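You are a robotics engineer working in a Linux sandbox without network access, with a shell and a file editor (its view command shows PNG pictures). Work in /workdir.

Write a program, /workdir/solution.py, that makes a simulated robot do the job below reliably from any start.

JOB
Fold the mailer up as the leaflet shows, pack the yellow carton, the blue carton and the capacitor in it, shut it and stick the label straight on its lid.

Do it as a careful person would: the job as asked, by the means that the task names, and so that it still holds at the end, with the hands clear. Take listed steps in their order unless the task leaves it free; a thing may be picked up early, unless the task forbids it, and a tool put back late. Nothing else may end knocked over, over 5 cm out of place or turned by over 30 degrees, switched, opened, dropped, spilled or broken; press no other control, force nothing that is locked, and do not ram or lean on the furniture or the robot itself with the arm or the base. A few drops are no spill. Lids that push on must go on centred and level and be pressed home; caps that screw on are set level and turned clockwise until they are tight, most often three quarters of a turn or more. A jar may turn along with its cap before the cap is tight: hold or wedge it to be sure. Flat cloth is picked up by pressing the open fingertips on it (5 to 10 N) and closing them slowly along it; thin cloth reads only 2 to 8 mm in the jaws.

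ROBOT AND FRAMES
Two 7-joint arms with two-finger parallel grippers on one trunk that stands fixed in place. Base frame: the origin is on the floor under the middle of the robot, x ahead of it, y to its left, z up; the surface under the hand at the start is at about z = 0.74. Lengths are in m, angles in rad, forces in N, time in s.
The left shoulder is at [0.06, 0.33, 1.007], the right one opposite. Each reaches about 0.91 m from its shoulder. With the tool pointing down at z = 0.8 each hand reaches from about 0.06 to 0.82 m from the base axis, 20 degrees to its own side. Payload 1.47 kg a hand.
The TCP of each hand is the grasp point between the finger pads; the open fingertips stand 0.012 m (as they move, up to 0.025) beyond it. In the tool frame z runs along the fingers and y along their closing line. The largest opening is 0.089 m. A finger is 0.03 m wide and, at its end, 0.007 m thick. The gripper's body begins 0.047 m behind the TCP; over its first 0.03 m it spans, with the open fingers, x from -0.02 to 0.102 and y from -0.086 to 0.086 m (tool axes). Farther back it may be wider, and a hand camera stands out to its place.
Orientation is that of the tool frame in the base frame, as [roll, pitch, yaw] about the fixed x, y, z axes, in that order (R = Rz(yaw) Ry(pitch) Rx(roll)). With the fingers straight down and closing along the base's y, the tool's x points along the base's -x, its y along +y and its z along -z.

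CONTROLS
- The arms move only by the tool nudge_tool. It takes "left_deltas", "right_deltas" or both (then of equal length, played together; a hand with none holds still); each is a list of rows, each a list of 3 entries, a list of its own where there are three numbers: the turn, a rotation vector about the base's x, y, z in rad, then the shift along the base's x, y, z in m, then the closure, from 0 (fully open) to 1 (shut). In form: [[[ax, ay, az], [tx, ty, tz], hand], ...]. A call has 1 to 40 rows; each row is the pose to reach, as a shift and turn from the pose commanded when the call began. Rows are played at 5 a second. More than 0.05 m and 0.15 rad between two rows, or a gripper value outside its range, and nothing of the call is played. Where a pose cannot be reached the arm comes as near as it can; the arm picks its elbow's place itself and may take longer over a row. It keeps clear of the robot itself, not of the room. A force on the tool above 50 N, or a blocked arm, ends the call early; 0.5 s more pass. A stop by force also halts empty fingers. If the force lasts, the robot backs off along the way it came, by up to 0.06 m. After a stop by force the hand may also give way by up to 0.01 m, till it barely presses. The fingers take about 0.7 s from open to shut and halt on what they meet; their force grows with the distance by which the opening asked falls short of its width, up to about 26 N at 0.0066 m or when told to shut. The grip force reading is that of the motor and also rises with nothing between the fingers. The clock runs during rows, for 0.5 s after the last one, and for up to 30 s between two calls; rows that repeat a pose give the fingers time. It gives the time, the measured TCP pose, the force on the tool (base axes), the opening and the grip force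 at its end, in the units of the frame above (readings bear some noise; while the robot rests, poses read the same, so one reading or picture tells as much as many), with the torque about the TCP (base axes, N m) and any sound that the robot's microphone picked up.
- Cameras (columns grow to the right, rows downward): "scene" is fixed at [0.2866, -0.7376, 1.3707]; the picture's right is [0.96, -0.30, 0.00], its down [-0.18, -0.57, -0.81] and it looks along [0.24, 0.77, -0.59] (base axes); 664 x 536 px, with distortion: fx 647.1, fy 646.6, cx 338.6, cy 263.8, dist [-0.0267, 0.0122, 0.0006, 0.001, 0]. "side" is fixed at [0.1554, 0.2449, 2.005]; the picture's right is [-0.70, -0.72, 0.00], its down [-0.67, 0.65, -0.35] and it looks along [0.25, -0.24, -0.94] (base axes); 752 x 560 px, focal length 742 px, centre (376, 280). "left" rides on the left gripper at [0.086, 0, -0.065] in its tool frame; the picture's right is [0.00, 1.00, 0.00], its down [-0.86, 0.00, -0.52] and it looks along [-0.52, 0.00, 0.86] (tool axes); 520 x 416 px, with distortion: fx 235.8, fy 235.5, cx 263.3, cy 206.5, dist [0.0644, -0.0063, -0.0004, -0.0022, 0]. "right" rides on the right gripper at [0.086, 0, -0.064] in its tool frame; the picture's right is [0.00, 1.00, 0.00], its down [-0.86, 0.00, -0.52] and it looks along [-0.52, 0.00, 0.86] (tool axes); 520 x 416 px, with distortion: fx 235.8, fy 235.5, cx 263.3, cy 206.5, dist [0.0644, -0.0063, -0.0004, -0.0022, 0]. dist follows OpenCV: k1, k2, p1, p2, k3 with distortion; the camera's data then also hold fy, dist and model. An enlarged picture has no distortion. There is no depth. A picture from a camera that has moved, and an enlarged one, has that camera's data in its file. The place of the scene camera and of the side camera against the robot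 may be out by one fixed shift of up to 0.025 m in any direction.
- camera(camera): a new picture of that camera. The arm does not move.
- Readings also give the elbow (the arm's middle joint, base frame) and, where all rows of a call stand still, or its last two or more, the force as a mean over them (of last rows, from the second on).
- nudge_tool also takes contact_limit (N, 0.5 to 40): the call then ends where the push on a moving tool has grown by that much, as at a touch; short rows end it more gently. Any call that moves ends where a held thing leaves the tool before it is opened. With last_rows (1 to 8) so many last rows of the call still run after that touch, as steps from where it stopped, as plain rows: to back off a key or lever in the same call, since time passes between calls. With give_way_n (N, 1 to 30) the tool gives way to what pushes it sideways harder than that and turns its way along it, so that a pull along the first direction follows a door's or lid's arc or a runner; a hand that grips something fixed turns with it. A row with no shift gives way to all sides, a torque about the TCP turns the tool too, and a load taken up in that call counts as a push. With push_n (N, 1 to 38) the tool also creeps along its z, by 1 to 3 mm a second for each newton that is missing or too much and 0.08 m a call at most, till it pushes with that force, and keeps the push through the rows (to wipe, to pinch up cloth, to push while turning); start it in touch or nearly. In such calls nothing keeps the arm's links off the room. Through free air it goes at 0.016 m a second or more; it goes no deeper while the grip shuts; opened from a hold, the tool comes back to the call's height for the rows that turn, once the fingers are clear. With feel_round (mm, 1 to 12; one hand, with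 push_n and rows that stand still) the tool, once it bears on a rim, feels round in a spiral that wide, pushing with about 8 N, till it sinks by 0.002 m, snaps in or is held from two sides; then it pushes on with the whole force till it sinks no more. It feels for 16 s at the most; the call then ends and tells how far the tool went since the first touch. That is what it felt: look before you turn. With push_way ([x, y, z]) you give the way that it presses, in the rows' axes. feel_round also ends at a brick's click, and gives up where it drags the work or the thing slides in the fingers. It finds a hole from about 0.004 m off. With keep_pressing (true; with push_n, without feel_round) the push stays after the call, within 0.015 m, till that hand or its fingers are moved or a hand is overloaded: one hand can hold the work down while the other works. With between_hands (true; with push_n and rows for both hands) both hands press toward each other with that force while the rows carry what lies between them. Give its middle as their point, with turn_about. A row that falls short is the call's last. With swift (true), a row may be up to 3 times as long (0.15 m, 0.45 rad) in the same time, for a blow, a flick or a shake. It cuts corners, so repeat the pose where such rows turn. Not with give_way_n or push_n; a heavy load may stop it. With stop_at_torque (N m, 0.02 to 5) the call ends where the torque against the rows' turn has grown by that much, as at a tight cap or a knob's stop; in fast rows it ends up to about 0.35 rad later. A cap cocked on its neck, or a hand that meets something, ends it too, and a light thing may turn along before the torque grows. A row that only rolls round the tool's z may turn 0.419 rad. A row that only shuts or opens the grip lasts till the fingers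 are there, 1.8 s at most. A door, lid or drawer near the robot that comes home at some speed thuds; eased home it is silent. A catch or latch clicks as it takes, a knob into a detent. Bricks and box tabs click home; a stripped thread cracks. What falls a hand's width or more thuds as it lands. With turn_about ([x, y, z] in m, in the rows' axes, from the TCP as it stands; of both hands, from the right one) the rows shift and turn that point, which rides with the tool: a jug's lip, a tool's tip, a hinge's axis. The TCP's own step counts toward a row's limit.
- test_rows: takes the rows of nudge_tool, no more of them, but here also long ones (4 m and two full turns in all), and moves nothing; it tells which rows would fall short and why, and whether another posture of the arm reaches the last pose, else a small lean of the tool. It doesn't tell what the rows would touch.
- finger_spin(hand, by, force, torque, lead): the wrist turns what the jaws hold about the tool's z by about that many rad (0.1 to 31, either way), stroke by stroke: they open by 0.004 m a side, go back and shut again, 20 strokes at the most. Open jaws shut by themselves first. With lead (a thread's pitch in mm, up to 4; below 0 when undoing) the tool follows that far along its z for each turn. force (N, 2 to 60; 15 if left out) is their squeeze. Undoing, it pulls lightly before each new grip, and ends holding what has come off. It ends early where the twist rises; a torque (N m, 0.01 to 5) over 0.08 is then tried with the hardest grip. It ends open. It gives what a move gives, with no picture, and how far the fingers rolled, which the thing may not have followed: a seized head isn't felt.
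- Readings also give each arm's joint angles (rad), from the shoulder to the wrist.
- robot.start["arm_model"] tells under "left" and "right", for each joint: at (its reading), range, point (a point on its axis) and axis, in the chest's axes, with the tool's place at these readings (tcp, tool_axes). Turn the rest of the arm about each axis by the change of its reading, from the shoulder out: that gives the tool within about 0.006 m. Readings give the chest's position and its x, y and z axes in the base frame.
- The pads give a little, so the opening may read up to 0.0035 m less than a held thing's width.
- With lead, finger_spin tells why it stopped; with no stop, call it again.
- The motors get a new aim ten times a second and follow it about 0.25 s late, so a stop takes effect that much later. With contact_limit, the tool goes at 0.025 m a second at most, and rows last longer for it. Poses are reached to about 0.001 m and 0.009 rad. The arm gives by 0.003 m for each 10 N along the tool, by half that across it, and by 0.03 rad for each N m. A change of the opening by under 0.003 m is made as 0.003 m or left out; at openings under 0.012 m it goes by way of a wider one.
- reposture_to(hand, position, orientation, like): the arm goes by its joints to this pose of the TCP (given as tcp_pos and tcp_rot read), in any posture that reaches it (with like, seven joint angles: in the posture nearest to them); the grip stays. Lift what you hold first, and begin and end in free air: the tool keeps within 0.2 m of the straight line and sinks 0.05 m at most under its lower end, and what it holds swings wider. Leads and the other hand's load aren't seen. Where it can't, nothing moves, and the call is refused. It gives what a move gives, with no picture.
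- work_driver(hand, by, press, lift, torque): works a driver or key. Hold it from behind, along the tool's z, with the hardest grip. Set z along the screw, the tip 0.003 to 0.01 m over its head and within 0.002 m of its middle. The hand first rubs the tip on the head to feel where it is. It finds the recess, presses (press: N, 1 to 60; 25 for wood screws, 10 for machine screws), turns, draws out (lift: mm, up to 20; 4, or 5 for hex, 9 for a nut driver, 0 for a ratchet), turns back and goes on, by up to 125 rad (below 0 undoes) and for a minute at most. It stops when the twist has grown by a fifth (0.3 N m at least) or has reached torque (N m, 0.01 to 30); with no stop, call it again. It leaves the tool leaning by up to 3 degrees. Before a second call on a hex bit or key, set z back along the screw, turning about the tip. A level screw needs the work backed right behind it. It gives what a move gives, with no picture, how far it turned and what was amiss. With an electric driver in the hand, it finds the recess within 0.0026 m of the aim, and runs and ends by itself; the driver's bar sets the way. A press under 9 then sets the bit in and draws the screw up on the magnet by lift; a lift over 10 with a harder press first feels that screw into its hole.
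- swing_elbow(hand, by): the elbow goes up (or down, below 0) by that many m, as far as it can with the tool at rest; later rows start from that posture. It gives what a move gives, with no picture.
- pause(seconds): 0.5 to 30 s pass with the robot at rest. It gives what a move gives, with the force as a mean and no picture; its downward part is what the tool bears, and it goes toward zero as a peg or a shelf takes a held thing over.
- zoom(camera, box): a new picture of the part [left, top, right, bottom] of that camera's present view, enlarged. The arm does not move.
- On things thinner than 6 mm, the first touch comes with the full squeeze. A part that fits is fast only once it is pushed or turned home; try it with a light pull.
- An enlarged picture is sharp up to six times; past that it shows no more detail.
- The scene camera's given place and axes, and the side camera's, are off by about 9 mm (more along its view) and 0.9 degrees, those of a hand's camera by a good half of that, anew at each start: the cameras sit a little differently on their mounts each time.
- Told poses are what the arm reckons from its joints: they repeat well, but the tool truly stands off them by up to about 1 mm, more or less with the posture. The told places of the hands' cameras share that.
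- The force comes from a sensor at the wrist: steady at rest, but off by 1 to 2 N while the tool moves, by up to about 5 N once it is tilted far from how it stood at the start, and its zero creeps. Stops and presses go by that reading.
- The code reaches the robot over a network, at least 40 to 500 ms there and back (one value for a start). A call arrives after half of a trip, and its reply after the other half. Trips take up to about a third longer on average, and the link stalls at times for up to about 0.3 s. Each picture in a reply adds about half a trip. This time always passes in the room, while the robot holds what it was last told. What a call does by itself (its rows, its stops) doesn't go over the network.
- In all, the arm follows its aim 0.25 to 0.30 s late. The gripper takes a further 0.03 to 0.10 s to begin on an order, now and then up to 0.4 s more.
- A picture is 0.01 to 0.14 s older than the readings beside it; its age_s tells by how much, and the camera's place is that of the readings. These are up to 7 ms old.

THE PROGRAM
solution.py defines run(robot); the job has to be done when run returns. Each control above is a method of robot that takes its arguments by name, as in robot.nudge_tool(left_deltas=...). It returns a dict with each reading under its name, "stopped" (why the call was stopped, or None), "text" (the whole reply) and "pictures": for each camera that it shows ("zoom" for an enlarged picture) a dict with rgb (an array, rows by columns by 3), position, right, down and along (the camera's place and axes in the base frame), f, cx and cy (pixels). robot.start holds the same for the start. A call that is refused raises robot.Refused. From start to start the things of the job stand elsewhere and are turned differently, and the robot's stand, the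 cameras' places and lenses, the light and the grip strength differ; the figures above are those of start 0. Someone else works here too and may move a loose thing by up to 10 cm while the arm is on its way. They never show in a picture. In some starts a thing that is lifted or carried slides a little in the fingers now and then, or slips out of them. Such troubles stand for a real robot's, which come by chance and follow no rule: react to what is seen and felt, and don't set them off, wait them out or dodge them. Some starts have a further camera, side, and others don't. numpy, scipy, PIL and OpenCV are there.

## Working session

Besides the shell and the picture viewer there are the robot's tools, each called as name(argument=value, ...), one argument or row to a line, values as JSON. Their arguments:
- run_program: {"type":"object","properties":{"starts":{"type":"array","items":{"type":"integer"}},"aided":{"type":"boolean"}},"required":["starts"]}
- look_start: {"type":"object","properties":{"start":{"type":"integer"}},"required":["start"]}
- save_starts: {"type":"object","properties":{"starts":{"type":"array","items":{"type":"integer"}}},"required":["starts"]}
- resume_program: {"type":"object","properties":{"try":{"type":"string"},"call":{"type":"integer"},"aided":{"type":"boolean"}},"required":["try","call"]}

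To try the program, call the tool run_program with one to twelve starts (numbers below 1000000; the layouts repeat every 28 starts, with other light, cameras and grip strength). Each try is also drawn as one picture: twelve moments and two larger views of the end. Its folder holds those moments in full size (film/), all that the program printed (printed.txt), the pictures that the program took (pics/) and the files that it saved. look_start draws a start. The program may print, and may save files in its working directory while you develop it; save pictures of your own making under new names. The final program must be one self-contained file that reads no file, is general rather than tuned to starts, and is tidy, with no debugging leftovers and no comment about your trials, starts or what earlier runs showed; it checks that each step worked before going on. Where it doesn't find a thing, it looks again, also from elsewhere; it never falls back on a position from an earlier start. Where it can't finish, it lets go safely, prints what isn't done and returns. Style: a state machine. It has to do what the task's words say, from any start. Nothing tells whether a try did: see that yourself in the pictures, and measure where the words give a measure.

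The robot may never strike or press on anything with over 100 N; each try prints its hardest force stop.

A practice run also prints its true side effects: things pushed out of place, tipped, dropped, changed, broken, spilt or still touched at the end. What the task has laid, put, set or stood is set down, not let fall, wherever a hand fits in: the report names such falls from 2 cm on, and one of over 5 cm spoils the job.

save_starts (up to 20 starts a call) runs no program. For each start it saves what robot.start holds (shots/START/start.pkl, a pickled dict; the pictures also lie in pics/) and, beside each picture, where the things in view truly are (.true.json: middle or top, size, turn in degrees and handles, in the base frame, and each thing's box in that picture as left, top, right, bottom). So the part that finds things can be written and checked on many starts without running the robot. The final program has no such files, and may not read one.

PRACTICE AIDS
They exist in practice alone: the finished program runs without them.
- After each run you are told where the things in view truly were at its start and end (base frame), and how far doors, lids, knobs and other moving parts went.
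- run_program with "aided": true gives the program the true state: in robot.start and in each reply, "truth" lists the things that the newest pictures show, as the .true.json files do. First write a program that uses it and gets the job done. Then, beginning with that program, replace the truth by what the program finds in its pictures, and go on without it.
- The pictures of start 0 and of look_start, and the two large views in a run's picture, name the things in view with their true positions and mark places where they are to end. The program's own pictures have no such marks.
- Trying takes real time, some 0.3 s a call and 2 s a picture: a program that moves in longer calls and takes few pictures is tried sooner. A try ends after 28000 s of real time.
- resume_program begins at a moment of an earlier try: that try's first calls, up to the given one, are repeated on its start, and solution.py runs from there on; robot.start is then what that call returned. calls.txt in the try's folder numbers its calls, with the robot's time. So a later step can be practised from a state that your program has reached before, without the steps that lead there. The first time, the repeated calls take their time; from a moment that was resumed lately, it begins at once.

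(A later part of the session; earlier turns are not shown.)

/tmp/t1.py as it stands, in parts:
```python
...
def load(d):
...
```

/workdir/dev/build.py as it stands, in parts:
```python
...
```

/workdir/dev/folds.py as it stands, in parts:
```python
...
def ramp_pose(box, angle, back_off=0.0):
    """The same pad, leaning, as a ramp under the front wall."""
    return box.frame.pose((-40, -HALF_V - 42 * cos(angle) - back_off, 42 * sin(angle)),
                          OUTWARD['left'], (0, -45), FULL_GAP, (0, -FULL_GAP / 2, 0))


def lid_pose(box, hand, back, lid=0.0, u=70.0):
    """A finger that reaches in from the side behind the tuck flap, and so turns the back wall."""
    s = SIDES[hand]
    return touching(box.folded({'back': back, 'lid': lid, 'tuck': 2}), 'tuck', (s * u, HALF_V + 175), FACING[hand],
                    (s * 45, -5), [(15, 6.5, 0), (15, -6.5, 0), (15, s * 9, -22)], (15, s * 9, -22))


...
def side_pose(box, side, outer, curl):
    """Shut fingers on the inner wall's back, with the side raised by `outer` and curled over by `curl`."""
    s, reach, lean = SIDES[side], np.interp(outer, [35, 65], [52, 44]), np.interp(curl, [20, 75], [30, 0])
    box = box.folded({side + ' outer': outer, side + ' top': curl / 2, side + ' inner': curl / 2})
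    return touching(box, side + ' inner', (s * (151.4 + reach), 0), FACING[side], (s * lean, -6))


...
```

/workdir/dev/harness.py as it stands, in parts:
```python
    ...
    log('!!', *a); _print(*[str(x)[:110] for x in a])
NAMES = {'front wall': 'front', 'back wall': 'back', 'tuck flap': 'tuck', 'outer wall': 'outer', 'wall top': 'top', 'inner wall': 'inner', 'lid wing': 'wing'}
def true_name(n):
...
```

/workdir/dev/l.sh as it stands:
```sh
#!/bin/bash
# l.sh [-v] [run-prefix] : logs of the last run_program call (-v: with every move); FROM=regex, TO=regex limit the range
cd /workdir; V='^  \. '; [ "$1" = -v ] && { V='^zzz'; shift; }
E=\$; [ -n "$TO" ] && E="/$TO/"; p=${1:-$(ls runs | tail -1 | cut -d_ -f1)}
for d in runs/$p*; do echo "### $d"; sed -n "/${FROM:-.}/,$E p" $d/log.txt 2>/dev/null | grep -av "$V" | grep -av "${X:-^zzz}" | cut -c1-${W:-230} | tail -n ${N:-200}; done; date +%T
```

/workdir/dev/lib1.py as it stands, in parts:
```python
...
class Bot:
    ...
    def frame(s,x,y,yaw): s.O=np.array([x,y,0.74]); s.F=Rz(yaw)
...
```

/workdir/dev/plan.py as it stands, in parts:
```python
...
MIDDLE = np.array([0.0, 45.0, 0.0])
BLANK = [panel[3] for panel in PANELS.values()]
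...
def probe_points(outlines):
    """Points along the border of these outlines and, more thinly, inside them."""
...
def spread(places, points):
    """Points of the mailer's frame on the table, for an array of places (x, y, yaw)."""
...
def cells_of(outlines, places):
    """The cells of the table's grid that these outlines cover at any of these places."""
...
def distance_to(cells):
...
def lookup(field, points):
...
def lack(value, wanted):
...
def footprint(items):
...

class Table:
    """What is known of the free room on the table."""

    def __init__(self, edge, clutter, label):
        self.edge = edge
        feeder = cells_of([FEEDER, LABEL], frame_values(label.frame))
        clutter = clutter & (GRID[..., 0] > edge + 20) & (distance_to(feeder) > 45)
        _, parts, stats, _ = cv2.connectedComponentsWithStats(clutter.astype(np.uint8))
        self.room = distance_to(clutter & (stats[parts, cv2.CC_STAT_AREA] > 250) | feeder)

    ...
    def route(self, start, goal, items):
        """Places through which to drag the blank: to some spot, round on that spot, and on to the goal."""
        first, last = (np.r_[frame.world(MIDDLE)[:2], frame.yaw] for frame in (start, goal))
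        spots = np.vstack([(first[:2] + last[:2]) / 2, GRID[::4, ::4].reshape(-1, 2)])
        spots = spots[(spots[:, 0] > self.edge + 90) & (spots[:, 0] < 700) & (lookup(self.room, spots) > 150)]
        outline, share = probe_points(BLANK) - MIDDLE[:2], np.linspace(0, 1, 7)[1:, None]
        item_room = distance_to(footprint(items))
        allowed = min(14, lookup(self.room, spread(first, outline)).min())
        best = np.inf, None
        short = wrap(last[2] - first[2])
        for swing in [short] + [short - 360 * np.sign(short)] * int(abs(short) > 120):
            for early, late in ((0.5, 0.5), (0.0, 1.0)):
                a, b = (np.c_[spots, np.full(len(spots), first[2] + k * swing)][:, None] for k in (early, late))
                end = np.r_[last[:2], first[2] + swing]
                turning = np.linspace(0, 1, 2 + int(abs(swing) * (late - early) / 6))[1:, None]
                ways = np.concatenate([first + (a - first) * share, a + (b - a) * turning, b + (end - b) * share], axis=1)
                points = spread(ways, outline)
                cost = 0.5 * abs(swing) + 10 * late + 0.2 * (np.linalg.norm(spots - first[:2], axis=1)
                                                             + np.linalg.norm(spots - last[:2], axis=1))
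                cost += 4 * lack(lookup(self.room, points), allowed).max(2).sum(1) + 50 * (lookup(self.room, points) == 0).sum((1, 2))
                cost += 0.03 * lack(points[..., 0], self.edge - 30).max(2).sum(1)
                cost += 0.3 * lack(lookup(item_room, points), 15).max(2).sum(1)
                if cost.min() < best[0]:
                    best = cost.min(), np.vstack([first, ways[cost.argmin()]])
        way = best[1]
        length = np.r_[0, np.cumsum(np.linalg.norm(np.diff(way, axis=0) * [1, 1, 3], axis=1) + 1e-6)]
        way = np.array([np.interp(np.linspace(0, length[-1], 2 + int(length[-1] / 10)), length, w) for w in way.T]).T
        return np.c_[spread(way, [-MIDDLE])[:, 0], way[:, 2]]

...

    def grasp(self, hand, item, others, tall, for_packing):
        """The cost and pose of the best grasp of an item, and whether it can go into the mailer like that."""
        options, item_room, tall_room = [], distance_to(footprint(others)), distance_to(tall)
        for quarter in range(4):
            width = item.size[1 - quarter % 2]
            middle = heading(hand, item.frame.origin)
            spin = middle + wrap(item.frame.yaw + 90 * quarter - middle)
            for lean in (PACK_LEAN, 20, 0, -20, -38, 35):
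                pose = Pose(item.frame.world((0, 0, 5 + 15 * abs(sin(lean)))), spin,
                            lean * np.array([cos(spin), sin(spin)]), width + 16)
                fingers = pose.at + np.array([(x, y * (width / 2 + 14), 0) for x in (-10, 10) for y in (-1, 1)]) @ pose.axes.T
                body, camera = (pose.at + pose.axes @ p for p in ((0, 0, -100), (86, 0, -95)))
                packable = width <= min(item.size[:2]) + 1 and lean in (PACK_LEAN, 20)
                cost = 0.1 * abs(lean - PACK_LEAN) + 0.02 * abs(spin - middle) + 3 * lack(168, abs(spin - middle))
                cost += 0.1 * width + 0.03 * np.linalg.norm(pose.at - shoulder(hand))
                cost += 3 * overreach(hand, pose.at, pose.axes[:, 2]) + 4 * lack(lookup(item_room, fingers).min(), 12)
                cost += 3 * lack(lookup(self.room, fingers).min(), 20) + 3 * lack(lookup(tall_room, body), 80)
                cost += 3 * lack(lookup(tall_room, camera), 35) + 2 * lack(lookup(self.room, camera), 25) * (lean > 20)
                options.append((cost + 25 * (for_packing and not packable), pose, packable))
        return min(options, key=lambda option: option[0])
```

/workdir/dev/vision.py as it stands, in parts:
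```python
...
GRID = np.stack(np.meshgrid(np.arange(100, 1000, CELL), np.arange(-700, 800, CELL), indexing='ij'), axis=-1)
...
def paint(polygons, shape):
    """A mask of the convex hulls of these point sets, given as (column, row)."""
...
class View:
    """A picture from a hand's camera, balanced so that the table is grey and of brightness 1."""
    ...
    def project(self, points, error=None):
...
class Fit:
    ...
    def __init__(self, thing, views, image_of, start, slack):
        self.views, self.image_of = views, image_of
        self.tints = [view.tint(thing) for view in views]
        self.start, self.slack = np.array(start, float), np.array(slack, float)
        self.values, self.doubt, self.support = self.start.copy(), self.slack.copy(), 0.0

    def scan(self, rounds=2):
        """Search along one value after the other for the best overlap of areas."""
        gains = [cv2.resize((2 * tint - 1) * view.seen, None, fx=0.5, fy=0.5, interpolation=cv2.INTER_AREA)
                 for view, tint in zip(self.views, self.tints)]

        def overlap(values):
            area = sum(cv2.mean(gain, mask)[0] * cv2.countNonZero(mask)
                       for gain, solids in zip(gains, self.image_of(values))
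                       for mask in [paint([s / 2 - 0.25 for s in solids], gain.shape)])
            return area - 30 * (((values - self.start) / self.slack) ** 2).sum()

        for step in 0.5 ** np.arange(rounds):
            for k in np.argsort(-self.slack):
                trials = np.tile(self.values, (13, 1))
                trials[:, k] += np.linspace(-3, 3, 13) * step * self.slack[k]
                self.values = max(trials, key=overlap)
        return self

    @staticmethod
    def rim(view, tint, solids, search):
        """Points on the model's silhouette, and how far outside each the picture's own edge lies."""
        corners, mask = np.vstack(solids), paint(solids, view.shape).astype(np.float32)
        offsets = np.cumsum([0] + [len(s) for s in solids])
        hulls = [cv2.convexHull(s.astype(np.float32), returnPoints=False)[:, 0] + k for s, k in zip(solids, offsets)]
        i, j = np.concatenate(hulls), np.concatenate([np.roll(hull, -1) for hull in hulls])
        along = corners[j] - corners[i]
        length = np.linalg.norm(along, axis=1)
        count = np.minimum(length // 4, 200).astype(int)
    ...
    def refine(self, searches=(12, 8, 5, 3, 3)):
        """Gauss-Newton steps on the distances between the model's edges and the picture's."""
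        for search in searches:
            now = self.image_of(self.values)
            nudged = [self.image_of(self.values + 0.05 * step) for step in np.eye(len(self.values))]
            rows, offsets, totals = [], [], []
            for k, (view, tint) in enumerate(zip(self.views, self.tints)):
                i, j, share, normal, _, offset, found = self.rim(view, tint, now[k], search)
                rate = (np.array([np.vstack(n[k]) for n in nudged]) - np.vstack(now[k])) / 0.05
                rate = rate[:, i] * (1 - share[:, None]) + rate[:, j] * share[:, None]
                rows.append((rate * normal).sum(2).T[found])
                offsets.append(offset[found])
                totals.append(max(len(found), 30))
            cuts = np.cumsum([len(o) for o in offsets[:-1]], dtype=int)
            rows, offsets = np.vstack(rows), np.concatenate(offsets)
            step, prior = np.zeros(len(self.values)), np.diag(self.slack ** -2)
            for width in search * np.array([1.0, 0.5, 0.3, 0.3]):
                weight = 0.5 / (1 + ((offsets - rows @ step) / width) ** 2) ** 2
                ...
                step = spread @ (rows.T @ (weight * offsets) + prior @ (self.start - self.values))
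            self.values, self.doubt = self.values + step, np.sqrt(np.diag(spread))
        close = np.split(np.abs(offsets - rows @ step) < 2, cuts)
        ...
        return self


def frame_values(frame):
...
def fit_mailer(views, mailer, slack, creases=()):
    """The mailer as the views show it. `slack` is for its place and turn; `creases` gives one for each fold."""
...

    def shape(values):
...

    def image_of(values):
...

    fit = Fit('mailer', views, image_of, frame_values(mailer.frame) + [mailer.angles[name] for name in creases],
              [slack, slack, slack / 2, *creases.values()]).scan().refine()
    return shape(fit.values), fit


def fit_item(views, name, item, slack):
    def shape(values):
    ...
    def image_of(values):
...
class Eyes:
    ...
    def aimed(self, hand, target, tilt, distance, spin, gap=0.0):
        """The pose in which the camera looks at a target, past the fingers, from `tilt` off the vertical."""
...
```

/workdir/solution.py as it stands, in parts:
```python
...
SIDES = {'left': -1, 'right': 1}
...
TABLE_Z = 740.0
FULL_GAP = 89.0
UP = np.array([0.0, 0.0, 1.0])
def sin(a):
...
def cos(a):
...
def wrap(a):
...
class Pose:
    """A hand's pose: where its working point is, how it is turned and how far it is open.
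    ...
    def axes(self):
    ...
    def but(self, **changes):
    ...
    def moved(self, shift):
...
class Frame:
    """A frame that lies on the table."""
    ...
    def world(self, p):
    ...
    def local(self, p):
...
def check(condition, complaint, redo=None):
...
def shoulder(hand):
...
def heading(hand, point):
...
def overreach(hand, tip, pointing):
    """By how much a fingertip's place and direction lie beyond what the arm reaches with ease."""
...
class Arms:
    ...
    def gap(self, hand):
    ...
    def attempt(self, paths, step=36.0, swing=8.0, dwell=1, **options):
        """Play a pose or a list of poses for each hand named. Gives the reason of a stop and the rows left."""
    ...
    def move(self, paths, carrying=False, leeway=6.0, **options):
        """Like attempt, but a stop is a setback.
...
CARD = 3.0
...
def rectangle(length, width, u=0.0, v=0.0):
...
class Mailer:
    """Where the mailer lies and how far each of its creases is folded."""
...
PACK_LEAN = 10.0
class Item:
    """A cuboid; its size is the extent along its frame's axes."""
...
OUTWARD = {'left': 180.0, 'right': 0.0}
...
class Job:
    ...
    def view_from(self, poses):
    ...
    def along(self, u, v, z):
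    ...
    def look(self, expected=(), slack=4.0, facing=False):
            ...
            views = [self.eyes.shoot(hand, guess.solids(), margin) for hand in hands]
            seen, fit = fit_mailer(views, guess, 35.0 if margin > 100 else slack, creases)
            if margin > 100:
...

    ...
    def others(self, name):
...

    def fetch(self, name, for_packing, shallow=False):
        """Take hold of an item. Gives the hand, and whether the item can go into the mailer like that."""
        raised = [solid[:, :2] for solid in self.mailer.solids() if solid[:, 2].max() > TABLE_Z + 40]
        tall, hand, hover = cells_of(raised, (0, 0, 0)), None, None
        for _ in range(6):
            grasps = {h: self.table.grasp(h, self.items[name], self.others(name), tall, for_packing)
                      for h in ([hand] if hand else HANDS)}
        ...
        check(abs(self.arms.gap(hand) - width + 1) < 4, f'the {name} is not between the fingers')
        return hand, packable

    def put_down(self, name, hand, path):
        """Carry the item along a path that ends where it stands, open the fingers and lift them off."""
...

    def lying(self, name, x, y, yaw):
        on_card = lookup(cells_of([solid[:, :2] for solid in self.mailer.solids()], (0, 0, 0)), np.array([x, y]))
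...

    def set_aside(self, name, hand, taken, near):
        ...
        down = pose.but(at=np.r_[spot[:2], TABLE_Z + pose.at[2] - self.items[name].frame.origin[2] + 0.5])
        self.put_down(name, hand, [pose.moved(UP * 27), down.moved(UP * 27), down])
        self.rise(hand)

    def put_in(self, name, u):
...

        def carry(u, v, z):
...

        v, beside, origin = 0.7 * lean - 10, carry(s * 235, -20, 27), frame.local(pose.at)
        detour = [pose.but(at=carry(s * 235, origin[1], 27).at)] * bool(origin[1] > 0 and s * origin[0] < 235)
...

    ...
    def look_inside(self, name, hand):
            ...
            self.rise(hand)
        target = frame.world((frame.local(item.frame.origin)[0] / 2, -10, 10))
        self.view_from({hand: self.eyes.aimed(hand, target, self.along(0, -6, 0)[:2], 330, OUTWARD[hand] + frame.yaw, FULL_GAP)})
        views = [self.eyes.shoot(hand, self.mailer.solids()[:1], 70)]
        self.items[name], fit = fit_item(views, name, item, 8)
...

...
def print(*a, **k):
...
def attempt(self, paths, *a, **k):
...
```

```bash
cd /workdir && dev/l.sh -v 057 | cut -c1-200; cat runs/057_start0/printed.txt | tail -5
```

```text
### runs/057_start0
== right side call 150 t392 real0
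  . 151 t397 hold_front_wall l [-45.1,-53.1,35.6] [0,0,-0.6] g39.6 r [229.7,-67.3,260.6] [0.1,0.1,0.1] g0.0 | Lfe=89 F=88 Ltop=95 Lin=84 Lout=90 Lbe=89 B=88 Rfe=89 
  . 152 t398 hold_front_wall l [-45,-53.2,35.1] [0.1,-0.2,-0.4] g2.8 | 
  . 153 t401 bear l [-45,-53.4,35] [1.7,-1.3,12] g2.8 | 
  . 154 t406 view_from l [-45.2,-53.5,35] [0.3,-0.7,11.2] g2.8 r [59,-17.4,278.7] [0.6,-0.1,0.2] g0.0 | 
  look 155 r sup 0.97 err [0.7,-1.9,-0.2] moved [-0.6,-1.5,0.7]
  . 156 t410 raise_side l [-45.3,-51.3,34.9] [-0.1,-1.2,13] g2.8 r [240.4,-0.7,70.3] [0.6,0.2,0.7] g0.0 | M [-0.7,1.9,0.2] 
  . 157 t411 ease l [-45.2,-51.1,35.4] [0.4,0.1,-0.2] g2.8 | M [-0.7,1.9,0.2] 
  . 158 t413 raise_side l [-50,-50.4,40.9] [0.2,-0.1,-0.9] g2.8 r [239.9,-0.5,10.2] [-0,0.2,0.9] g0.0 | M [-1.7,1.8,0.2] 
  . 159 t414 raise_side r [200.2,-0.3,10.2] [1.6,0.2,0.6] g0.0 | Rout=2 M [-1.8,2.7,0.2] 
  . 160 t416 raise_side l [-45.5,-50.7,35.9] [-1.4,-0.2,0.7] g2.8 | Rin=8 Rtop=8 Rout=11 M [-0.7,1.9,0.2] 
  . 161 t418 bear l [-45.6,-50.5,35.2] [-0.5,-0.3,11.8] g2.8 | M [-0.7,1.9,0.2] 
  . 162 t422 raise_side l [-45.6,-50.4,35.2] [-1,-0.3,12.3] g2.8 r [236.8,-0.7,163.2] [0.4,-0,0.3] g0.0 | M [-0.7,1.9,0.2] 
  . 163 t426 view_from l [-45.6,-50.4,35.2] [-0.1,-0.4,10.8] g2.8 r [58.4,-18.1,278.6] [0.4,0.3,0.2] g0.0 | M [-0.7,1.9,0.2] 
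  look 164 r sup 0.97 err [-0.5,-1.5,-0.3] Rout=30/11 moved [-1.2,0.4,-0.1]
== right lock call 164 t426 real85
  . 165 t433 roll_side l [-44.1,-50.8,35.2] [-1.8,-1.5,13.2] g2.8 r [115.6,117.4,164.7] [0.6,0.3,1.1] g0.0 | 
  . 166 t439 roll_side l [-45.2,-50.9,34.9] [-2,-0.2,10.6] g3.2 r [40.4,-0,82.9] [1.9,-0.3,1.9] g0.0 | Rin=13 Rtop=56 Rout=90 M [-0.7,2.3,0.3] 
  . 167 t440 roll_side l [-45.2,-50.8,34.9] [-2.5,-0.9,12.1] g3.2 r [69.5,-0.9,75.5] [1.5,-0,1.7] g64.4 | Rin=9 Rtop=69 M [-0.7,2.3,0.3] 
  . 168 t442 roll_side l [-45.1,-50.9,34.9] [-2.1,-0.9,12] g3.2 r [68.8,-0.8,31.1] [-0.1,0.4,2.9] g39.2 | Rtop=99 Rin=38 Rbe=90 M [-0.7,2.3,0.3] 
  . 169 t444 roll_side l [-44.7,-50.8,34.8] [-2.7,-1.2,12.7] g2.8 r [74.6,-1,11.5] [-0.6,-0.7,1.7] g29.6 | Rin=61 M [-0.7,2.3,0.3] 
  . 170 t447 roll_side l [-44.1,-50.4,34.5] [-1.4,0.1,11.6] g3.2 r [82.4,0,12.6] [3.3,-1.3,11.3] g9.2 | Rin=108 Rtop=72 M [-0.7,2.3,0.3] 
  . 171 t448 roll_side l [-44.1,-50.6,34.5] [-1.5,-0.5,12] g3.2 r [82.7,-0.2,9.7] [0.8,0.3,0.3] g24.4 | Rin=102 Rtop=77 M [0.3,2.5,0.3] 
  . 172 t449 roll_side l [-44.1,-50.6,34.5] [-1.5,-0.7,12] g3.2 r [82.6,-0.7,76.8] [0.5,0.2,0.3] g24.4 | M [0.3,2.5,0.3] 
  . 173 t451 roll_side l [-44.1,-50.7,34.6] [-0.3,1.2,9.7] g2.8 r [80.9,-0.2,67.5] [0.8,0,0.2] g0.0 | M [0.3,2.5,0.3] 
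  . 174 t454 bear l [-44,-50.6,34.4] [-0.4,1.3,11.4] g3.2 r [80.9,-0.6,63.1] [-1.7,4.1,13.8] g0.0 | Rtop=89 Rin=90 M [0.3,2.5,0.3]  heard: click
  . 175 t455 ease l [-44,-50.7,34.5] [-0.8,0.7,12.1] g2.8 r [81,-0.6,64.1] [-0.4,0,1] g0.0 | M [0.3,2.5,0.3] 
  . 176 t457 roll_side l [-44.2,-51.2,34.5] [-0.1,0.6,11.9] g2.8 r [120,-30,160.2] [0.3,0.1,0.5] g0.0 | M [0.4,1.5,-0.7] 
  . 177 t459 rest l [-44.1,-51.2,34.4] [-0.9,0.6,11.9] g2.8 r [230.9,-68.2,260.4] [0.4,0.2,0.3] g0.0 | M [0.4,1.5,-0.7] 
  . 178 t460 ease l [-43.8,-51.2,34.9] [-0.1,-0.2,0.6] g2.8 | 
  . 179 t461 back_out l [-44.2,-51.3,34.5] [-0.1,0.2,-0.4] g32.8 | 
  . 180 t463 back_out l [-59.7,-52.9,76.6] [0,-0.1,-0.4] g32.8 | 
  . 181 t465 rise l [-60,-52.7,239.8] [-0,0.1,-0.4] g32.8 | 
  . 182 t467 rest l [-228.4,-101.8,259.9] [-0.2,-0.1,0.2] g0.0 | 
  . 183 t471 view_from l [-97.8,-40.3,258.9] [0.1,0.2,-0.6] g0.0 r [105.2,-24.6,259.1] [-0.3,0.1,0.3] g0.0 | 
  look 185 lr sup 1.00 err [0.1,-0.5,-0.7] Rout=89/90 Rtop=99/89 Rin=88/90 moved [0.7,0,-0.4]
== yellow call 185 t471 real177
  . 186 t477 fetch l [-228.3,-124.5,87.4] [-0.7,0.2,0.2] g52.4 r [230.3,-65.8,259.7] [0.7,0.1,0.4] g0.0 | 
  item 187 yell sup 0.92 err [0.9,0.6,-0.1]
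  . 188 t479 fetch l [-228.4,-125.3,7.2] [-0.3,-0,0.2] g52.4 | 
  . 189 t480 fetch l [-228.9,-125.7,7.6] [-0.9,-0.3,0.5] g36.0 | 
  . 191 t491 put_down l [-22.9,-3.3,23.4] [-0.3,-0.2,-0.1] g36.0 | 
  . 192 t493 put_down l [-22.9,-3.1,11.2] [-0.5,0.5,-0.1] g36.0 | 
  . 193 t494 put_down l [-23,-3.3,10.8] [-0,0.1,0.2] g42.0 | 
  . 194 t495 put_down l [-22.7,-3.3,43.2] [-0.3,0.1,-0.1] g42.0 | 
  . 195 t497 push_on l [10.1,-4.9,13.9] [-0.2,0.1,0.3] g0.0 | 
  . 196 t500 push_on l [-17.3,-5.1,44.7] [-0.4,0.2,0] g0.0 | 
  . 197 t502 look_inside l [-17.8,-19.8,105.2] [-0.1,-0.1,0] g0.0 | 
  . 198 t503 rise l [-18.1,-20.5,240.3] [-0.5,0,0] g0.0 | 
  . 199 t509 view_from l [32.1,-34.7,236.4] [-0.7,0.2,0.4] g88.4 | 
  item 200 yell sup 0.64 err [0.4,-1,0.3]
== blue call 200 t509 real228
  . 201 t516 fetch l [-274,173.7,87.5] [-0.6,0,0.1] g56.0 | 
  item 202 blue sup 0.76 err [0.5,-1.2,-0.5]
  . 203 t518 fetch l [-273.9,172.7,7.4] [-0.5,0.1,0.2] g56.0 | 
  . 204 t520 fetch l [-273.8,173.1,7.2] [-0.5,-0.2,0.2] g40.0 | 
  . 206 t532 put_down l [22.6,-3.5,23] [-0.3,-0.1,-0.4] g40.0 | 
  . 207 t534 put_down l [23,-3.2,11.6] [-0.4,0.1,-0.4] g40.0 | 
  . 208 t535 put_down l [23.4,-2.5,10.9] [-0.5,-0.1,0.4] g46.0 | 
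  . 209 t536 put_down l [22.7,-3.1,42.2] [-0.4,0.4,-0.2] g46.0 | 
  . 210 t538 push_on l [-12.6,-5,13.2] [-0.3,-0,0.2] g0.0 | 
  . 211 t541 push_on l [13,-5.5,45.4] [-0.6,-0.2,0.2] g0.0 | 
  . 212 t542 look_inside l [13.2,-19.7,104.8] [-0.1,0.1,-0.2] g0.0 | 
  . 213 t544 rise l [13.6,-20.2,239.9] [-0.4,-0.2,-0.2] g0.0 | 
  * 214 t551 view_from l [63.5,-37.9,237.2] [-0.9,0.1,0.6] g88.8 | left hand : row 28 (row 28: the arm would meet the other arm; short by 0.015 m and 0.017 rad)
  item 215 blue sup 0.92 err [-0.3,0.9,-1.7]
== capacitor call 215 t551 real278
  . 216 t558 fetch l [-191.8,106.3,87.7] [-0.7,-0,0.5] g46.0 | 
  item 217 capa sup 0.97 err [-0.6,-0.4,-0]
  . 218 t560 fetch l [-191.6,105.7,10] [-0.8,-0,0.5] g46.0 | 
  . 219 t562 fetch l [-191.9,106.7,10.6] [-0.6,-0.2,0.1] g30.0 | 
  * 221 t572 put_down l [3.7,9.1,71.6] [-0.4,0.4,5.4] g30.0 | Lw=8 lid=40 B=90 M [105.5,-93.2,28.7] stopped in row 5 (left hand): the force on the tool passed its limit at 54 N (the readings are from 
  * 222 t573 put_down l [3.7,9.5,72.2] [-1.5,-0.9,5.5] g30.0 | M [105.1,-94.4,29.7] stopped in row 3 (left hand): the force on the tool changed by as much as was asked; the commanded pose now lies on 
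!! capacitor: stopped in row 5 (left hand): the force on the tool passed its limit at 54 N (the readings are from after the stop); the commanded pose is now the measured one
  . 223 t574 back_out l [3.5,8.9,72.7] [-0.8,0.1,6.2] g39.6 | Lw=4 M [106.4,-93.5,28.7] 
  . 224 t576 back_out l [-2.4,-0.6,112.6] [0.3,0,-0.5] g40.0 | Lw=1 lid=20 M [107,-97.6,27.7] 
  . 225 t577 rise l [-2,-0.5,236.8] [0,-0.1,-0.1] g40.0 | M [107,-97.6,27.7] 
  . 226 t580 rest l [-230.7,-105.9,256.8] [0.2,0.2,-0.3] g0.0 | M [107,-97.6,27.7] 
  . 227 t581 rest r [230.4,-66.1,260] [0.8,-0.2,-0.1] g0.0 | M [107,-97.6,27.7] 
== capacitor call 227 t581 real324
  . 228 t586 view_from l [-98.7,-42.4,256.3] [0.1,0.2,-0.2] g0.0 r [104.9,-24.2,259.3] [0.5,-0.1,0] g0.0 | M [107,-97.6,27.7] 
  look 230 lr sup 0.00 err [-109.2,91.7,-28.8] lid=2/20 moved [0.9,-6.3,-1.1]
  . 231 t590 view_from l [-98.9,-42.4,256.1] [-0.1,0.1,-0.2] g0.0 r [105.1,-23.7,259.1] [0.8,0,-0.3] g0.0 | M [107,-97.6,27.7] 
  look 233 lr sup 0.08 err [-19,-13.3,-51.3] lid=1/20 moved [129.5,-57.3,-23.6]
  . 234 t594 view_from l [36.5,-100.7,256.3] [-0.3,0.4,-0.3] g0.0 r [240.4,-83.1,259.6] [0.4,-0,0.2] g0.0 | M [107,-97.6,27.7] 
  look 236 lr sup 0.06 err [-11.4,-13,-48.3] B=101/90 lid=11/20 moved [4.5,6.1,3]
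!! capacitor: the mailer does not look as it should
  . 237 t597 rest l [-230,-105.6,256.8] [-0.4,-0.2,-0.1] g0.0 | M [107,-97.6,27.7] 
  . 238 t599 rest r [230,-66.4,259.6] [0.5,-0.1,-0.1] g0.0 | M [107,-97.6,27.7] 
== capacitor call 238 t599 real348
  . 239 t601 view_from l [-99.4,-42.2,255.8] [0.1,0.1,-0.5] g0.0 r [105.3,-23.7,259.6] [0.5,0.2,0.2] g0.0 | M [107,-97.6,27.7] 
  look 241 lr sup 0.00 err [-111.7,92.5,-28.9] lid=2/20 moved [-1.7,-6.7,-1.2]
  . 242 t605 view_from l [-99.3,-42.3,256] [0.3,0.1,-0.4] g0.0 r [105.2,-23.9,259.7] [0.4,0.1,0] g0.0 | M [107,-97.6,27.7] 
  look 244 lr sup 0.09 err [-10.7,-13.6,-30.7] lid=4/20 moved [137,-53.7,-3]
  . 245 t610 view_from l [39,-95.8,256.5] [0.3,0.2,0] g0.0 r [242.5,-77.4,259.6] [0.6,0.1,0.2] g0.0 | M [107,-97.6,27.7] 
  look 247 lr sup 0.13 err [-7.1,-24.3,-21.4] lid=1/20 Lw=19/1 moved [8.5,-7.4,9.3]
!! capacitor: the mailer does not look as it should
== end call 247 t610 real364
14:31:14
capacitor: stopped in row 5 (left hand): the force on the tool passed its limit at 54 N (the readings are from
capacitor: the mailer does not look as it should
capacitor: the mailer does not look as it should
```

View /workdir/runs/057_start0/film.png

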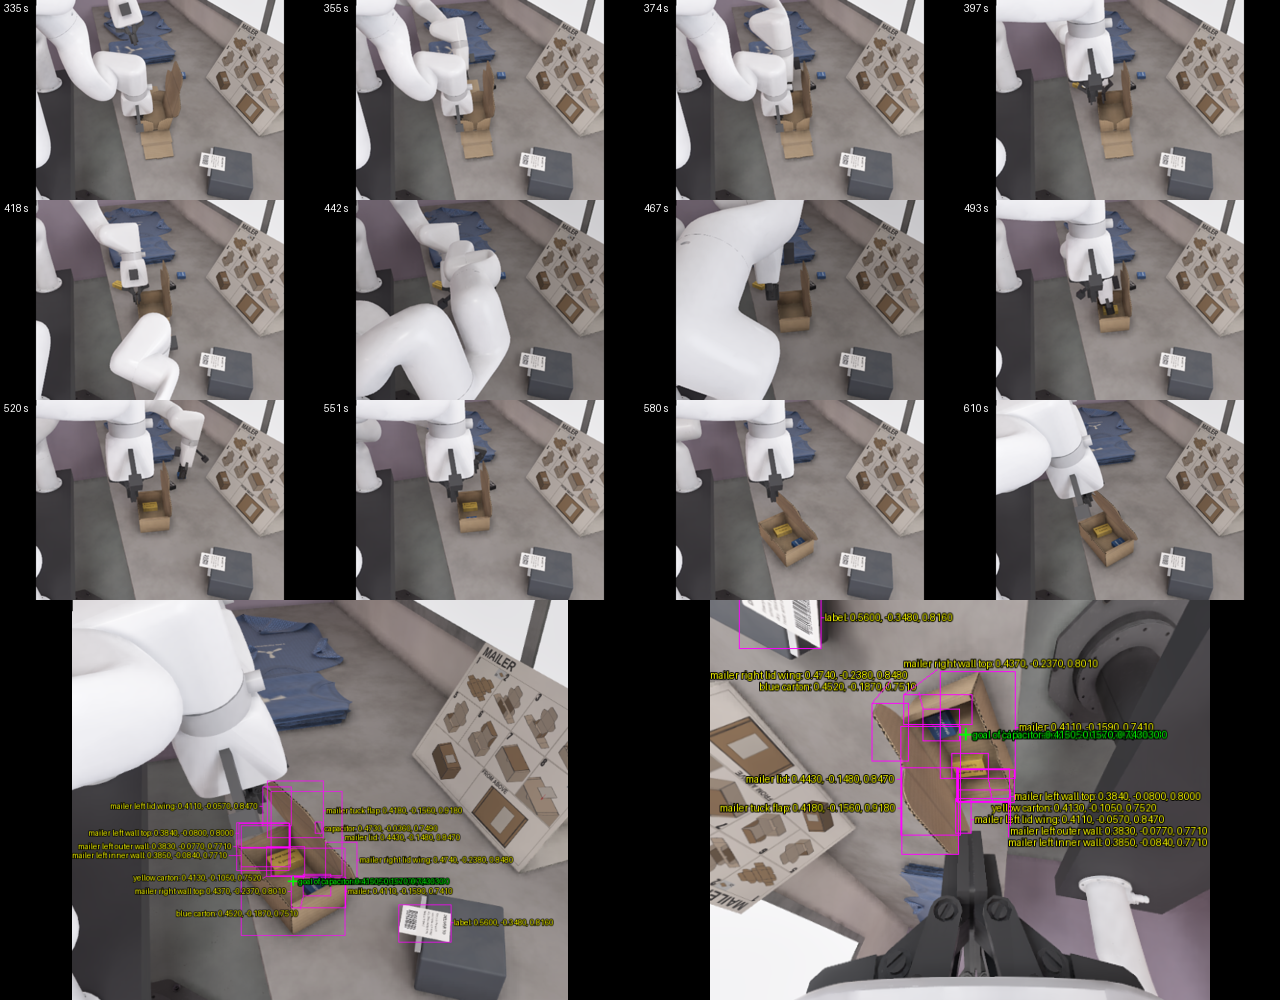

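```bash
cd /workdir && python3 - <<'E'
p=open('dev/plan.py').read()
p=p.replace('''class Table:
''','''def hand_outline(lean, gap):
    """Points round a hand as seen from above, x toward its camera, to which side it leans."""
    body = gap / 2 + 44
    points = [(0, gap / 2 + 12, 0), (-16, body, 60), (16, body, 60), (-37, 50, 80), (37, 50, 80), (0, 50, 140),
              (-55, 17, 120), (-45, 30, 210), (45, 30, 210), (70, 20, 100), (106, 20, 83), (106, 20, 118)]
    return np.array([(x * cos(lean) + z * sin(lean), s * y) for x, y, z in points for s in (-1, 1)])


def detours(first, last, spots):
    """Ways from one place (x, y, turn) to another by each of these spots, turning on the way or on the spot."""
    swing, share = last[2] - first[2], np.linspace(0, 1, 7)[1:, None]
    for early, late in ((0.5, 0.5), (0.0, 1.0)):
        a, b = (np.c_[spots, np.full(len(spots), first[2] + k * swing)][:, None] for k in (early, late))
        turning = np.linspace(0, 1, 2 + int(abs(swing) * (late - early) / 8))[1:, None]
        length = np.linalg.norm(spots - first[:2], axis=1) + np.linalg.norm(spots - last[:2], axis=1) + 50 * late
        yield length, np.concatenate([first + (a - first) * share, a + (b - a) * turning, b + (last - b) * share], axis=1)


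class Table:
''')
a=p.index("        outline, share = probe_points(BLANK)"); b=p.index("        way = best[1]")
p=p[:a]+'''        outline, item_room = probe_points(BLANK) - MIDDLE[:2], distance_to(footprint(items))
        allowed = min(14, lookup(self.room, spread(first, outline)).min())
        best, short = (np.inf, None), wrap(last[2] - first[2])
        for swing in [short] + [short - 360 * np.sign(short)] * int(abs(short) > 120):
            for length, ways in detours(first, np.r_[last[:2], first[2] + swing], spots):
                points = spread(ways, outline)
                room = lookup(self.room, points)
                cost = 0.5 * abs(swing) + 0.2 * length + 4 * lack(room, allowed).max(2).sum(1) + 50 * (room == 0).sum((1, 2))
                cost += 0.03 * lack(points[..., 0], self.edge - 30).max(2).sum(1)
                cost += 0.3 * lack(lookup(item_room, points), 15).max(2).sum(1)
                if cost.min() < best[0]:
                    best = cost.min(), np.vstack([first, ways[cost.argmin()]])
'''+p[b:]
a=p.index("    def grasp(self")
p=p[:a]+'''    def carry_way(self, hand, start, end, tall_room):
        """Poses that take a held item low over the table to the place and spin of `end`."""
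        first, last = (np.r_[pose.at[:2], pose.spin] for pose in (start, end))
        lean = start.lean @ (cos(start.spin), sin(start.spin))
        spots = np.vstack([(first + last)[:2] / 2, GRID[::4, ::4].reshape(-1, 2)])
        best = np.inf, None
        for length, ways in detours(first, last, spots[np.linalg.norm(spots - spots[0], axis=1) < 280]):
            tips = np.dstack([ways[..., :2], np.full(ways.shape[:2], start.at[2])])
            pointing = -np.dstack([sin(lean) * cos(ways[..., 2]), sin(lean) * sin(ways[..., 2]), 0 * tips[..., 0] + cos(lean)])
            trouble = 3 * lack(lookup(tall_room, spread(ways, hand_outline(lean, start.gap))), 25).max(2)
            trouble += lack(lookup(self.room, ways), 50) + lack(ways[..., 0], self.edge + 35) + overreach(hand, tips, pointing)
            cost = 0.1 * length + trouble.sum(1) + 5 * trouble.max(1)
            if cost.min() < best[0]:
                best = cost.min(), ways[cost.argmin()]
        return [start.but(at=(x, y, start.at[2]), spin=spin, lean=(lean * cos(spin), lean * sin(spin))) for x, y, spin in best[1]]

    def grasp(self, hand, item, others, tall_room, for_packing):
        """The cost and pose of the best grasp of an item, and whether it can go into the mailer like that."""
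        options, item_room = [], distance_to(footprint(others))
        for quarter in range(4):
            width = item.size[1 - quarter % 2]
            middle = heading(hand, item.frame.origin)
            spin = middle + wrap(item.frame.yaw + 90 * quarter - middle)
            place = np.r_[item.frame.origin[:2], spin]
            fingers = spread(place, rectangle(20, width + 28))
            for lean in (PACK_LEAN, 20, 0, -20, -38, 35):
                pose = Pose(item.frame.world((0, 0, 5 + 15 * abs(sin(lean)))), spin,
                            lean * np.array([cos(spin), sin(spin)]), width + 16)
                outline = spread(place, hand_outline(lean, pose.gap))
                packable = width <= min(item.size[:2]) + 1 and lean in (PACK_LEAN, 20)
                cost = 0.1 * abs(lean - PACK_LEAN) + 0.02 * abs(spin - middle) + 3 * lack(168, abs(spin - middle))
                cost += 0.1 * width + 0.03 * np.linalg.norm(pose.at - shoulder(hand))
                cost += 3 * overreach(hand, pose.at, pose.axes[:, 2]) + 4 * lack(lookup(item_room, fingers).min(), 12)
                cost += 3 * lack(lookup(self.room, fingers).min(), 20) + 4 * lack(lookup(tall_room, outline).min(), 22)
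                cost += 2 * lack(lookup(self.room, outline).min(), 10) * (lean > 20)
                options.append((cost + 25 * (for_packing and not packable), pose, packable))
        return min(options, key=lambda option: option[0])
'''
open('dev/plan.py','w').write(p)

v=open('dev/vision.py').read()
a=v.index("    def scan(self, rounds=2):"); b=v.index("    @staticmethod\n    def rim")
v=v[:a]+'''    def overlap(self, values):
        area = sum(cv2.mean(gain, mask)[0] * cv2.countNonZero(mask)
                   for gain, solids in zip(self.gains, self.image_of(values))
                   for mask in [paint([s / 2 - 0.25 for s in solids], gain.shape)])
        return area - 30 * (((values - self.start) / self.slack) ** 2).sum()

    def roam(self):
        """Search widely, over the first three values at once, for the best overlap of areas."""
        steps = np.stack(np.meshgrid(*[np.arange(-5, 6)] * 2, np.arange(-3, 4)), axis=-1).reshape(-1, 3)
        self.values = max(self.start + np.pad(steps, ((0, 0), (0, len(self.start) - 3))) * self.slack, key=self.overlap)

    def scan(self, rounds=2):
        """Search along one value after the other for the best overlap of areas."""
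        for step in 0.5 ** np.arange(rounds):
            for k in np.argsort(-self.slack):
                trials = np.tile(self.values, (13, 1))
                trials[:, k] += np.linspace(-3, 3, 13) * step * self.slack[k]
                self.values = max(trials, key=self.overlap)
        return self

'''+v[b:]
v=v.replace('''        self.tints = [view.tint(thing) for view in views]
''','''        self.tints = [view.tint(thing) for view in views]
        self.gains = [cv2.resize((2 * tint - 1) * view.seen, None, fx=0.5, fy=0.5, interpolation=cv2.INTER_AREA)
                      for view, tint in zip(views, self.tints)]
''')
v=v.replace("        self.values, self.doubt, self.support = self.start.copy(), self.slack.copy(), 0.0","        self.values, self.support = self.start.copy(), 0.0")
v=v.replace("            self.values, self.doubt = self.values + step, np.sqrt(np.diag(spread))","            self.values = self.values + step")
v=v.replace('''              [slack, slack, slack / 2, *creases.values()]).scan().refine()
    return shape(fit.values), fit''','''              [slack, slack, slack / 2, *creases.values()])
    if slack > 20:
        fit.roam()
    fit.scan(2 + (slack > 20)).refine()
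    return shape(fit.values), fit''')
open('dev/vision.py','w').write(v)

s=open('dev/job.py').read()
s=s.replace("35.0 if margin > 100 else slack","30.0 if margin > 100 else slack")
s=s.replace('''        raised = [solid[:, :2] for solid in self.mailer.solids() if solid[:, 2].max() > TABLE_Z + 40]
        tall, hand, hover = cells_of(raised, (0, 0, 0)), None, None
''','''        hand = hover = None
''').replace("self.others(name), tall, for_packing)","self.others(name), self.tall_room(), for_packing)")
s=s.replace('''    def fetch(self, name''','''    def tall_room(self):
        return distance_to(cells_of([s[:, :2] for s in self.mailer.solids() if s[:, 2].max() > TABLE_Z + 40], (0, 0, 0)))

    def fetch(self, name''')
a=s.index("    def put_down(self, name, hand, path):"); b=s.index("    def lying(self")
s=s[:a]+'''    def put_down(self, name, hand, goal, way_in=()):
        """Carry the item low over the table, along `way_in` if there is one, and set it down. If stopped, put it back."""
        arms, item, start, width = self.arms, self.items[name], self.arms.aim[hand], self.arms.gap(hand)
        lifted = start.moved(UP * 27)
        way = [lifted, *self.table.carry_way(hand, lifted, [*way_in, goal][0], self.tall_room()), *way_in, goal.moved(UP * 10)]
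        try:
            arms.move({hand: way}, carrying=True, step=24)
            check(abs(arms.gap(hand) - width) < 4, f'the {name} has slipped')
        except Setback:
            if abs(arms.gap(hand) - width) < 4:
                passed = np.argmin([np.linalg.norm(pose.at - arms.aim[hand].at) for pose in way])
                arms.move({hand: way[passed::-1]}, carrying=True, step=24)
                arms.attempt({hand: start}, step=5, contact_limit=5)
            raise
        else:
            arms.attempt({hand: goal}, step=5, contact_limit=5)
        finally:
            end = arms.aim[hand]
            self.items[name] = self.lying(name, *end.at[:2], item.frame.yaw + end.spin - start.spin)
        arms.move({hand: end.but(gap=width + 6)})
        arms.move({hand: arms.aim[hand].moved(UP * 32)}, step=12)

'''+s[b:]
s=s.replace("        self.put_down(name, hand, [pose.moved(UP * 27), down.moved(UP * 27), down])\n","        self.put_down(name, hand, down)\n")
a=s.index("        v, beside, origin = 0.7 * lean - 10"); b=s.index("        return hand\n\n    def push_on")
s=s[:a]+'''        v = 0.7 * lean - 10
        self.put_down(name, hand, carry(u, v, CARD + 0.5),
                      [carry(s * 175, v - 12, 27), carry(s * 150, v - 8, 80), carry(u, v, 80)])
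'''+s[b:]
s=s.replace('''        target = frame.world((frame.local(item.frame.origin)[0] / 2, -10, 10))
        self.view_from({hand: self.eyes.aimed(hand, target, self.along(0, -6, 0)[:2], 330, OUTWARD[hand] + frame.yaw, FULL_GAP)})
''','''        self.view_from({hand: self.eyes.aimed(hand, frame.world((0, -8, 10)), self.along(SIDES[hand] * 8, -5, 0)[:2], 330,
                                              OUTWARD[hand] + frame.yaw, FULL_GAP)})
''')
open('dev/job.py','w').write(s)
E
python3 dev/build.py resume=runs/057_start0/state_capacitor_215.pkl fails=1
cat > /tmp/t4.py <<'E'
import sys,pickle,time
sys.path.insert(0,'/workdir')
import os; os.chdir('/tmp')
exec(open('/workdir/solution.py').read().split('# ================================================================ development')[0])
def views_of(raws):
    out=[]
    for shot,jpg,hand,poses,err in raws:
        shot=dict(shot); shot['rgb']=cv2.imdecode(jpg,1)
        out.append(View(shot,hand,{h:Pose(**p) for h,p in poses.items()},err))
    return out
if __name__=='__main__':
    D=pickle.load(open('/workdir/runs/057_start0/d0233_mailer.pkl','rb'))
    V=views_of(D['views']); t=time.time()
    m,fit=fit_mailer(V,Mailer(Frame(*D['frame']),D['angles']),30.,D['creases'])
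    print(frame_values(m.frame),D['T']['mailer']['centre'],D['T']['mailer']['yaw'],fit.support,m.angles['lid'],time.time()-t)
    S=pickle.load(open('/workdir/runs/057_start0/state_capacitor_215.pkl','rb'))
    tb=Table.__new__(Table); vars(tb).update(S['table']); M=Mailer(Frame(*S['mailer'][0]),S['mailer'][1])
    tall=distance_to(cells_of([s[:, :2] for s in M.solids() if s[:, 2].max() > TABLE_Z + 40], (0, 0, 0)))
    it=Item(Frame(*S['items']['capacitor'][0]),S['items']['capacitor'][1])
    c,p,ok=tb.grasp('left',it,[],tall,True); print(c,M.frame.local(p.at),p.spin-M.frame.yaw,p.lean,ok)
    t=time.time(); W=tb.carry_way('left',p,M.frame.pose((-175,-15,30),-90),tall); print(time.time()-t)
    for w in W: print(M.frame.local(w.at).round(),round(w.spin-M.frame.yaw),lookup(tall,spread(np.r_[w.at[:2],w.spin],hand_outline(10,30))).min().round())
E
python3 /tmp/t4.py
```

```text
1836 lines
[np.float64(394.0656384319307), np.float64(-155.618302593635), -111.88610019224095] [0.411, -0.159, 0.741] -71.0 0.1016949152542373 1.8277028263288848 0.9079403877258301
24.302085826707845 [-191.37601137  106.80464341    7.60472267] 201.69857758481135 [-2.24951054  9.74370065] True
0.09281206130981445
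[-206.   98.    8.] 202 39.0
[-221.   89.    8.] 202 58.0
[-236.   80.    8.] 202 73.0
[-251.   71.    8.] 202 89.0
[-266.   62.    8.] 202 105.0
[-281.   54.    8.] 202 120.0
[-281.   54.    8.] 194 119.0
[-281.   54.    8.] 186 122.0
[-281.   54.    8.] 178 124.0
[-281.   54.    8.] 170 122.0
[-281.   54.    8.] 162 122.0
[-281.   54.    8.] 154 117.0
[-281.   54.    8.] 147 109.0
[-281.   54.    8.] 139 109.0
[-281.   54.    8.] 131 103.0
[-281.   54.    8.] 123 102.0
[-281.   54.    8.] 115 100.0
[-281.   54.    8.] 107 98.0
[-281.   54.    8.] 99 97.0
[-281.   54.    8.] 91 99.0
[-281.   54.    8.] 83 95.0
[-281.   54.    8.] 76 94.0
[-281.   54.    8.] 68 92.0
[-281.   54.    8.] 60 87.0
[-281.   54.    8.] 52 86.0
[-281.   54.    8.] 44 86.0
[-281.   54.    8.] 36 72.0
[-281.   54.    8.] 28 57.0
[-281.   54.    8.] 20 39.0
[-281.   54.    8.] 12 32.0
[-281.   54.    8.] 5 28.0
[-281.   54.    8.] -3 31.0
[-281.   54.    8.] -11 29.0
[-281.   54.    8.] -19 34.0
[-281.   54.    8.] -27 49.0
[-281.   54.    8.] -35 65.0
[-281.   54.    8.] -43 82.0
[-281.   54.    8.] -51 86.0
[-281.   54.    8.] -58 88.0
[-281.   54.    8.] -66 91.0
[-281.   54.    8.] -74 94.0
[-281.   54.    8.] -82 92.0
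[-281.   54.    8.] -90 97.0
[-264.   42.    8.] -90 78.0
[-246.   31.    8.] -90 61.0
[-228.   19.    8.] -90 47.0
[-210.    8.    8.] -90 38.0
[-193.   -4.    8.] -90 34.0
[-175.  -15.    8.] -90 29.0
```

```bash
cd /workdir && cat > /tmp/show.py <<'E'
exec(open('/tmp/t4.py').read().split("if __name__")[0])
def draw(views, solids_list, out, tint=None):
    ims=[]
    for v,(shot,jpg,*_) in views:
        im=cv2.cvtColor(cv2.imdecode(jpg,1),cv2.COLOR_RGB2BGR)
        im=(im*(0.6+0.4*v.seen[...,None])).astype(np.uint8)
        for solids,col in zip(solids_list,((0,255,0),(0,0,255),(255,0,0))):
            m=paint([v.project(s) for s in solids],v.shape)
            cv2.drawContours(im,cv2.findContours(m,cv2.RETR_LIST,cv2.CHAIN_APPROX_NONE)[0],-1,col,1)
        ims.append(cv2.resize(im,(520,int(520*im.shape[0]/im.shape[1]))))
        if tint: ims.append(cv2.resize(cv2.cvtColor((255*v.tint(tint)).astype(np.uint8),cv2.COLOR_GRAY2BGR),ims[-1].shape[1::-1]))
    H=max(i.shape[0] for i in ims); ims=[np.pad(i,((0,H-i.shape[0]),(0,0),(0,0))) for i in ims]
    if len(ims)>2: ims=[np.vstack(ims[k:k+2]) for k in range(0,len(ims)-1,2)]
    cv2.imwrite(out,np.hstack(ims))
NAMES = {'front wall': 'front', 'back wall': 'back', 'tuck flap': 'tuck', 'outer wall': 'outer', 'wall top': 'top', 'inner wall': 'inner', 'lid wing': 'wing'}
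def true_name(n):
    n = n[7:]
    for k, v in NAMES.items(): n = n.replace(k, v)
    return n
def true_mailer(T,base={}):
    t=T['mailer']; return Mailer(Frame(1000*t['centre'][0],1000*t['centre'][1],t['yaw']),{**base,**{true_name(n):x['now'] for n,x in T.items() if 'now' in x}})
if __name__=='__main__':
    f=sys.argv[1]; f=f if f[0]=='/' else '/workdir/'+f
    D=pickle.load(open(f,'rb')); V=views_of(D['views'])
    if 'mailer' in os.path.basename(f):
        m,fit=fit_mailer(V,Mailer(Frame(*D['frame']),D['angles']),min(D['slack'],30.),D['creases'])
        print(np.round(frame_values(m.frame),1),fit.support,{k:round(m.angles[k]) for k in D['creases']})
        draw(list(zip(V,D['views'])),[m.solids()]+([true_mailer(D['T'],D['angles']).solids()] if 'mailer' in D['T'] else []),'/workdir/v/show.png',len(sys.argv)>2 and 'mailer')
    else:
        it,fit=fit_item(V,D['name'],Item(Frame(*D['frame']),D['size']),D['slack']); print(np.round(frame_values(it.frame),1),fit.support,D['T'].get(D['name']))
        draw(list(zip(V,D['views'])),[it.solids(),Item(Frame(*D['frame']),D['size']).solids()],'/workdir/v/show.png',len(sys.argv)>2 and D['name'])
E
cp /tmp/t4.py dev/offline.py; sed -i 's#/tmp/t4.py#/workdir/dev/offline.py#' /tmp/show.py; cp /tmp/show.py dev/show.py; python3 dev/show.py runs/057_start0/d0233_mailer.pkl t
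```

```text
[ 394.1 -155.6 -111.9] 0.1016949152542373 {'front': 90, 'back': 90, 'lid': 2, 'tuck': 0, 'left front ear': 90, 'left back ear': 90, 'left wing': 1, 'right front ear': 90, 'right back ear': 90, 'right wing': 1}
```

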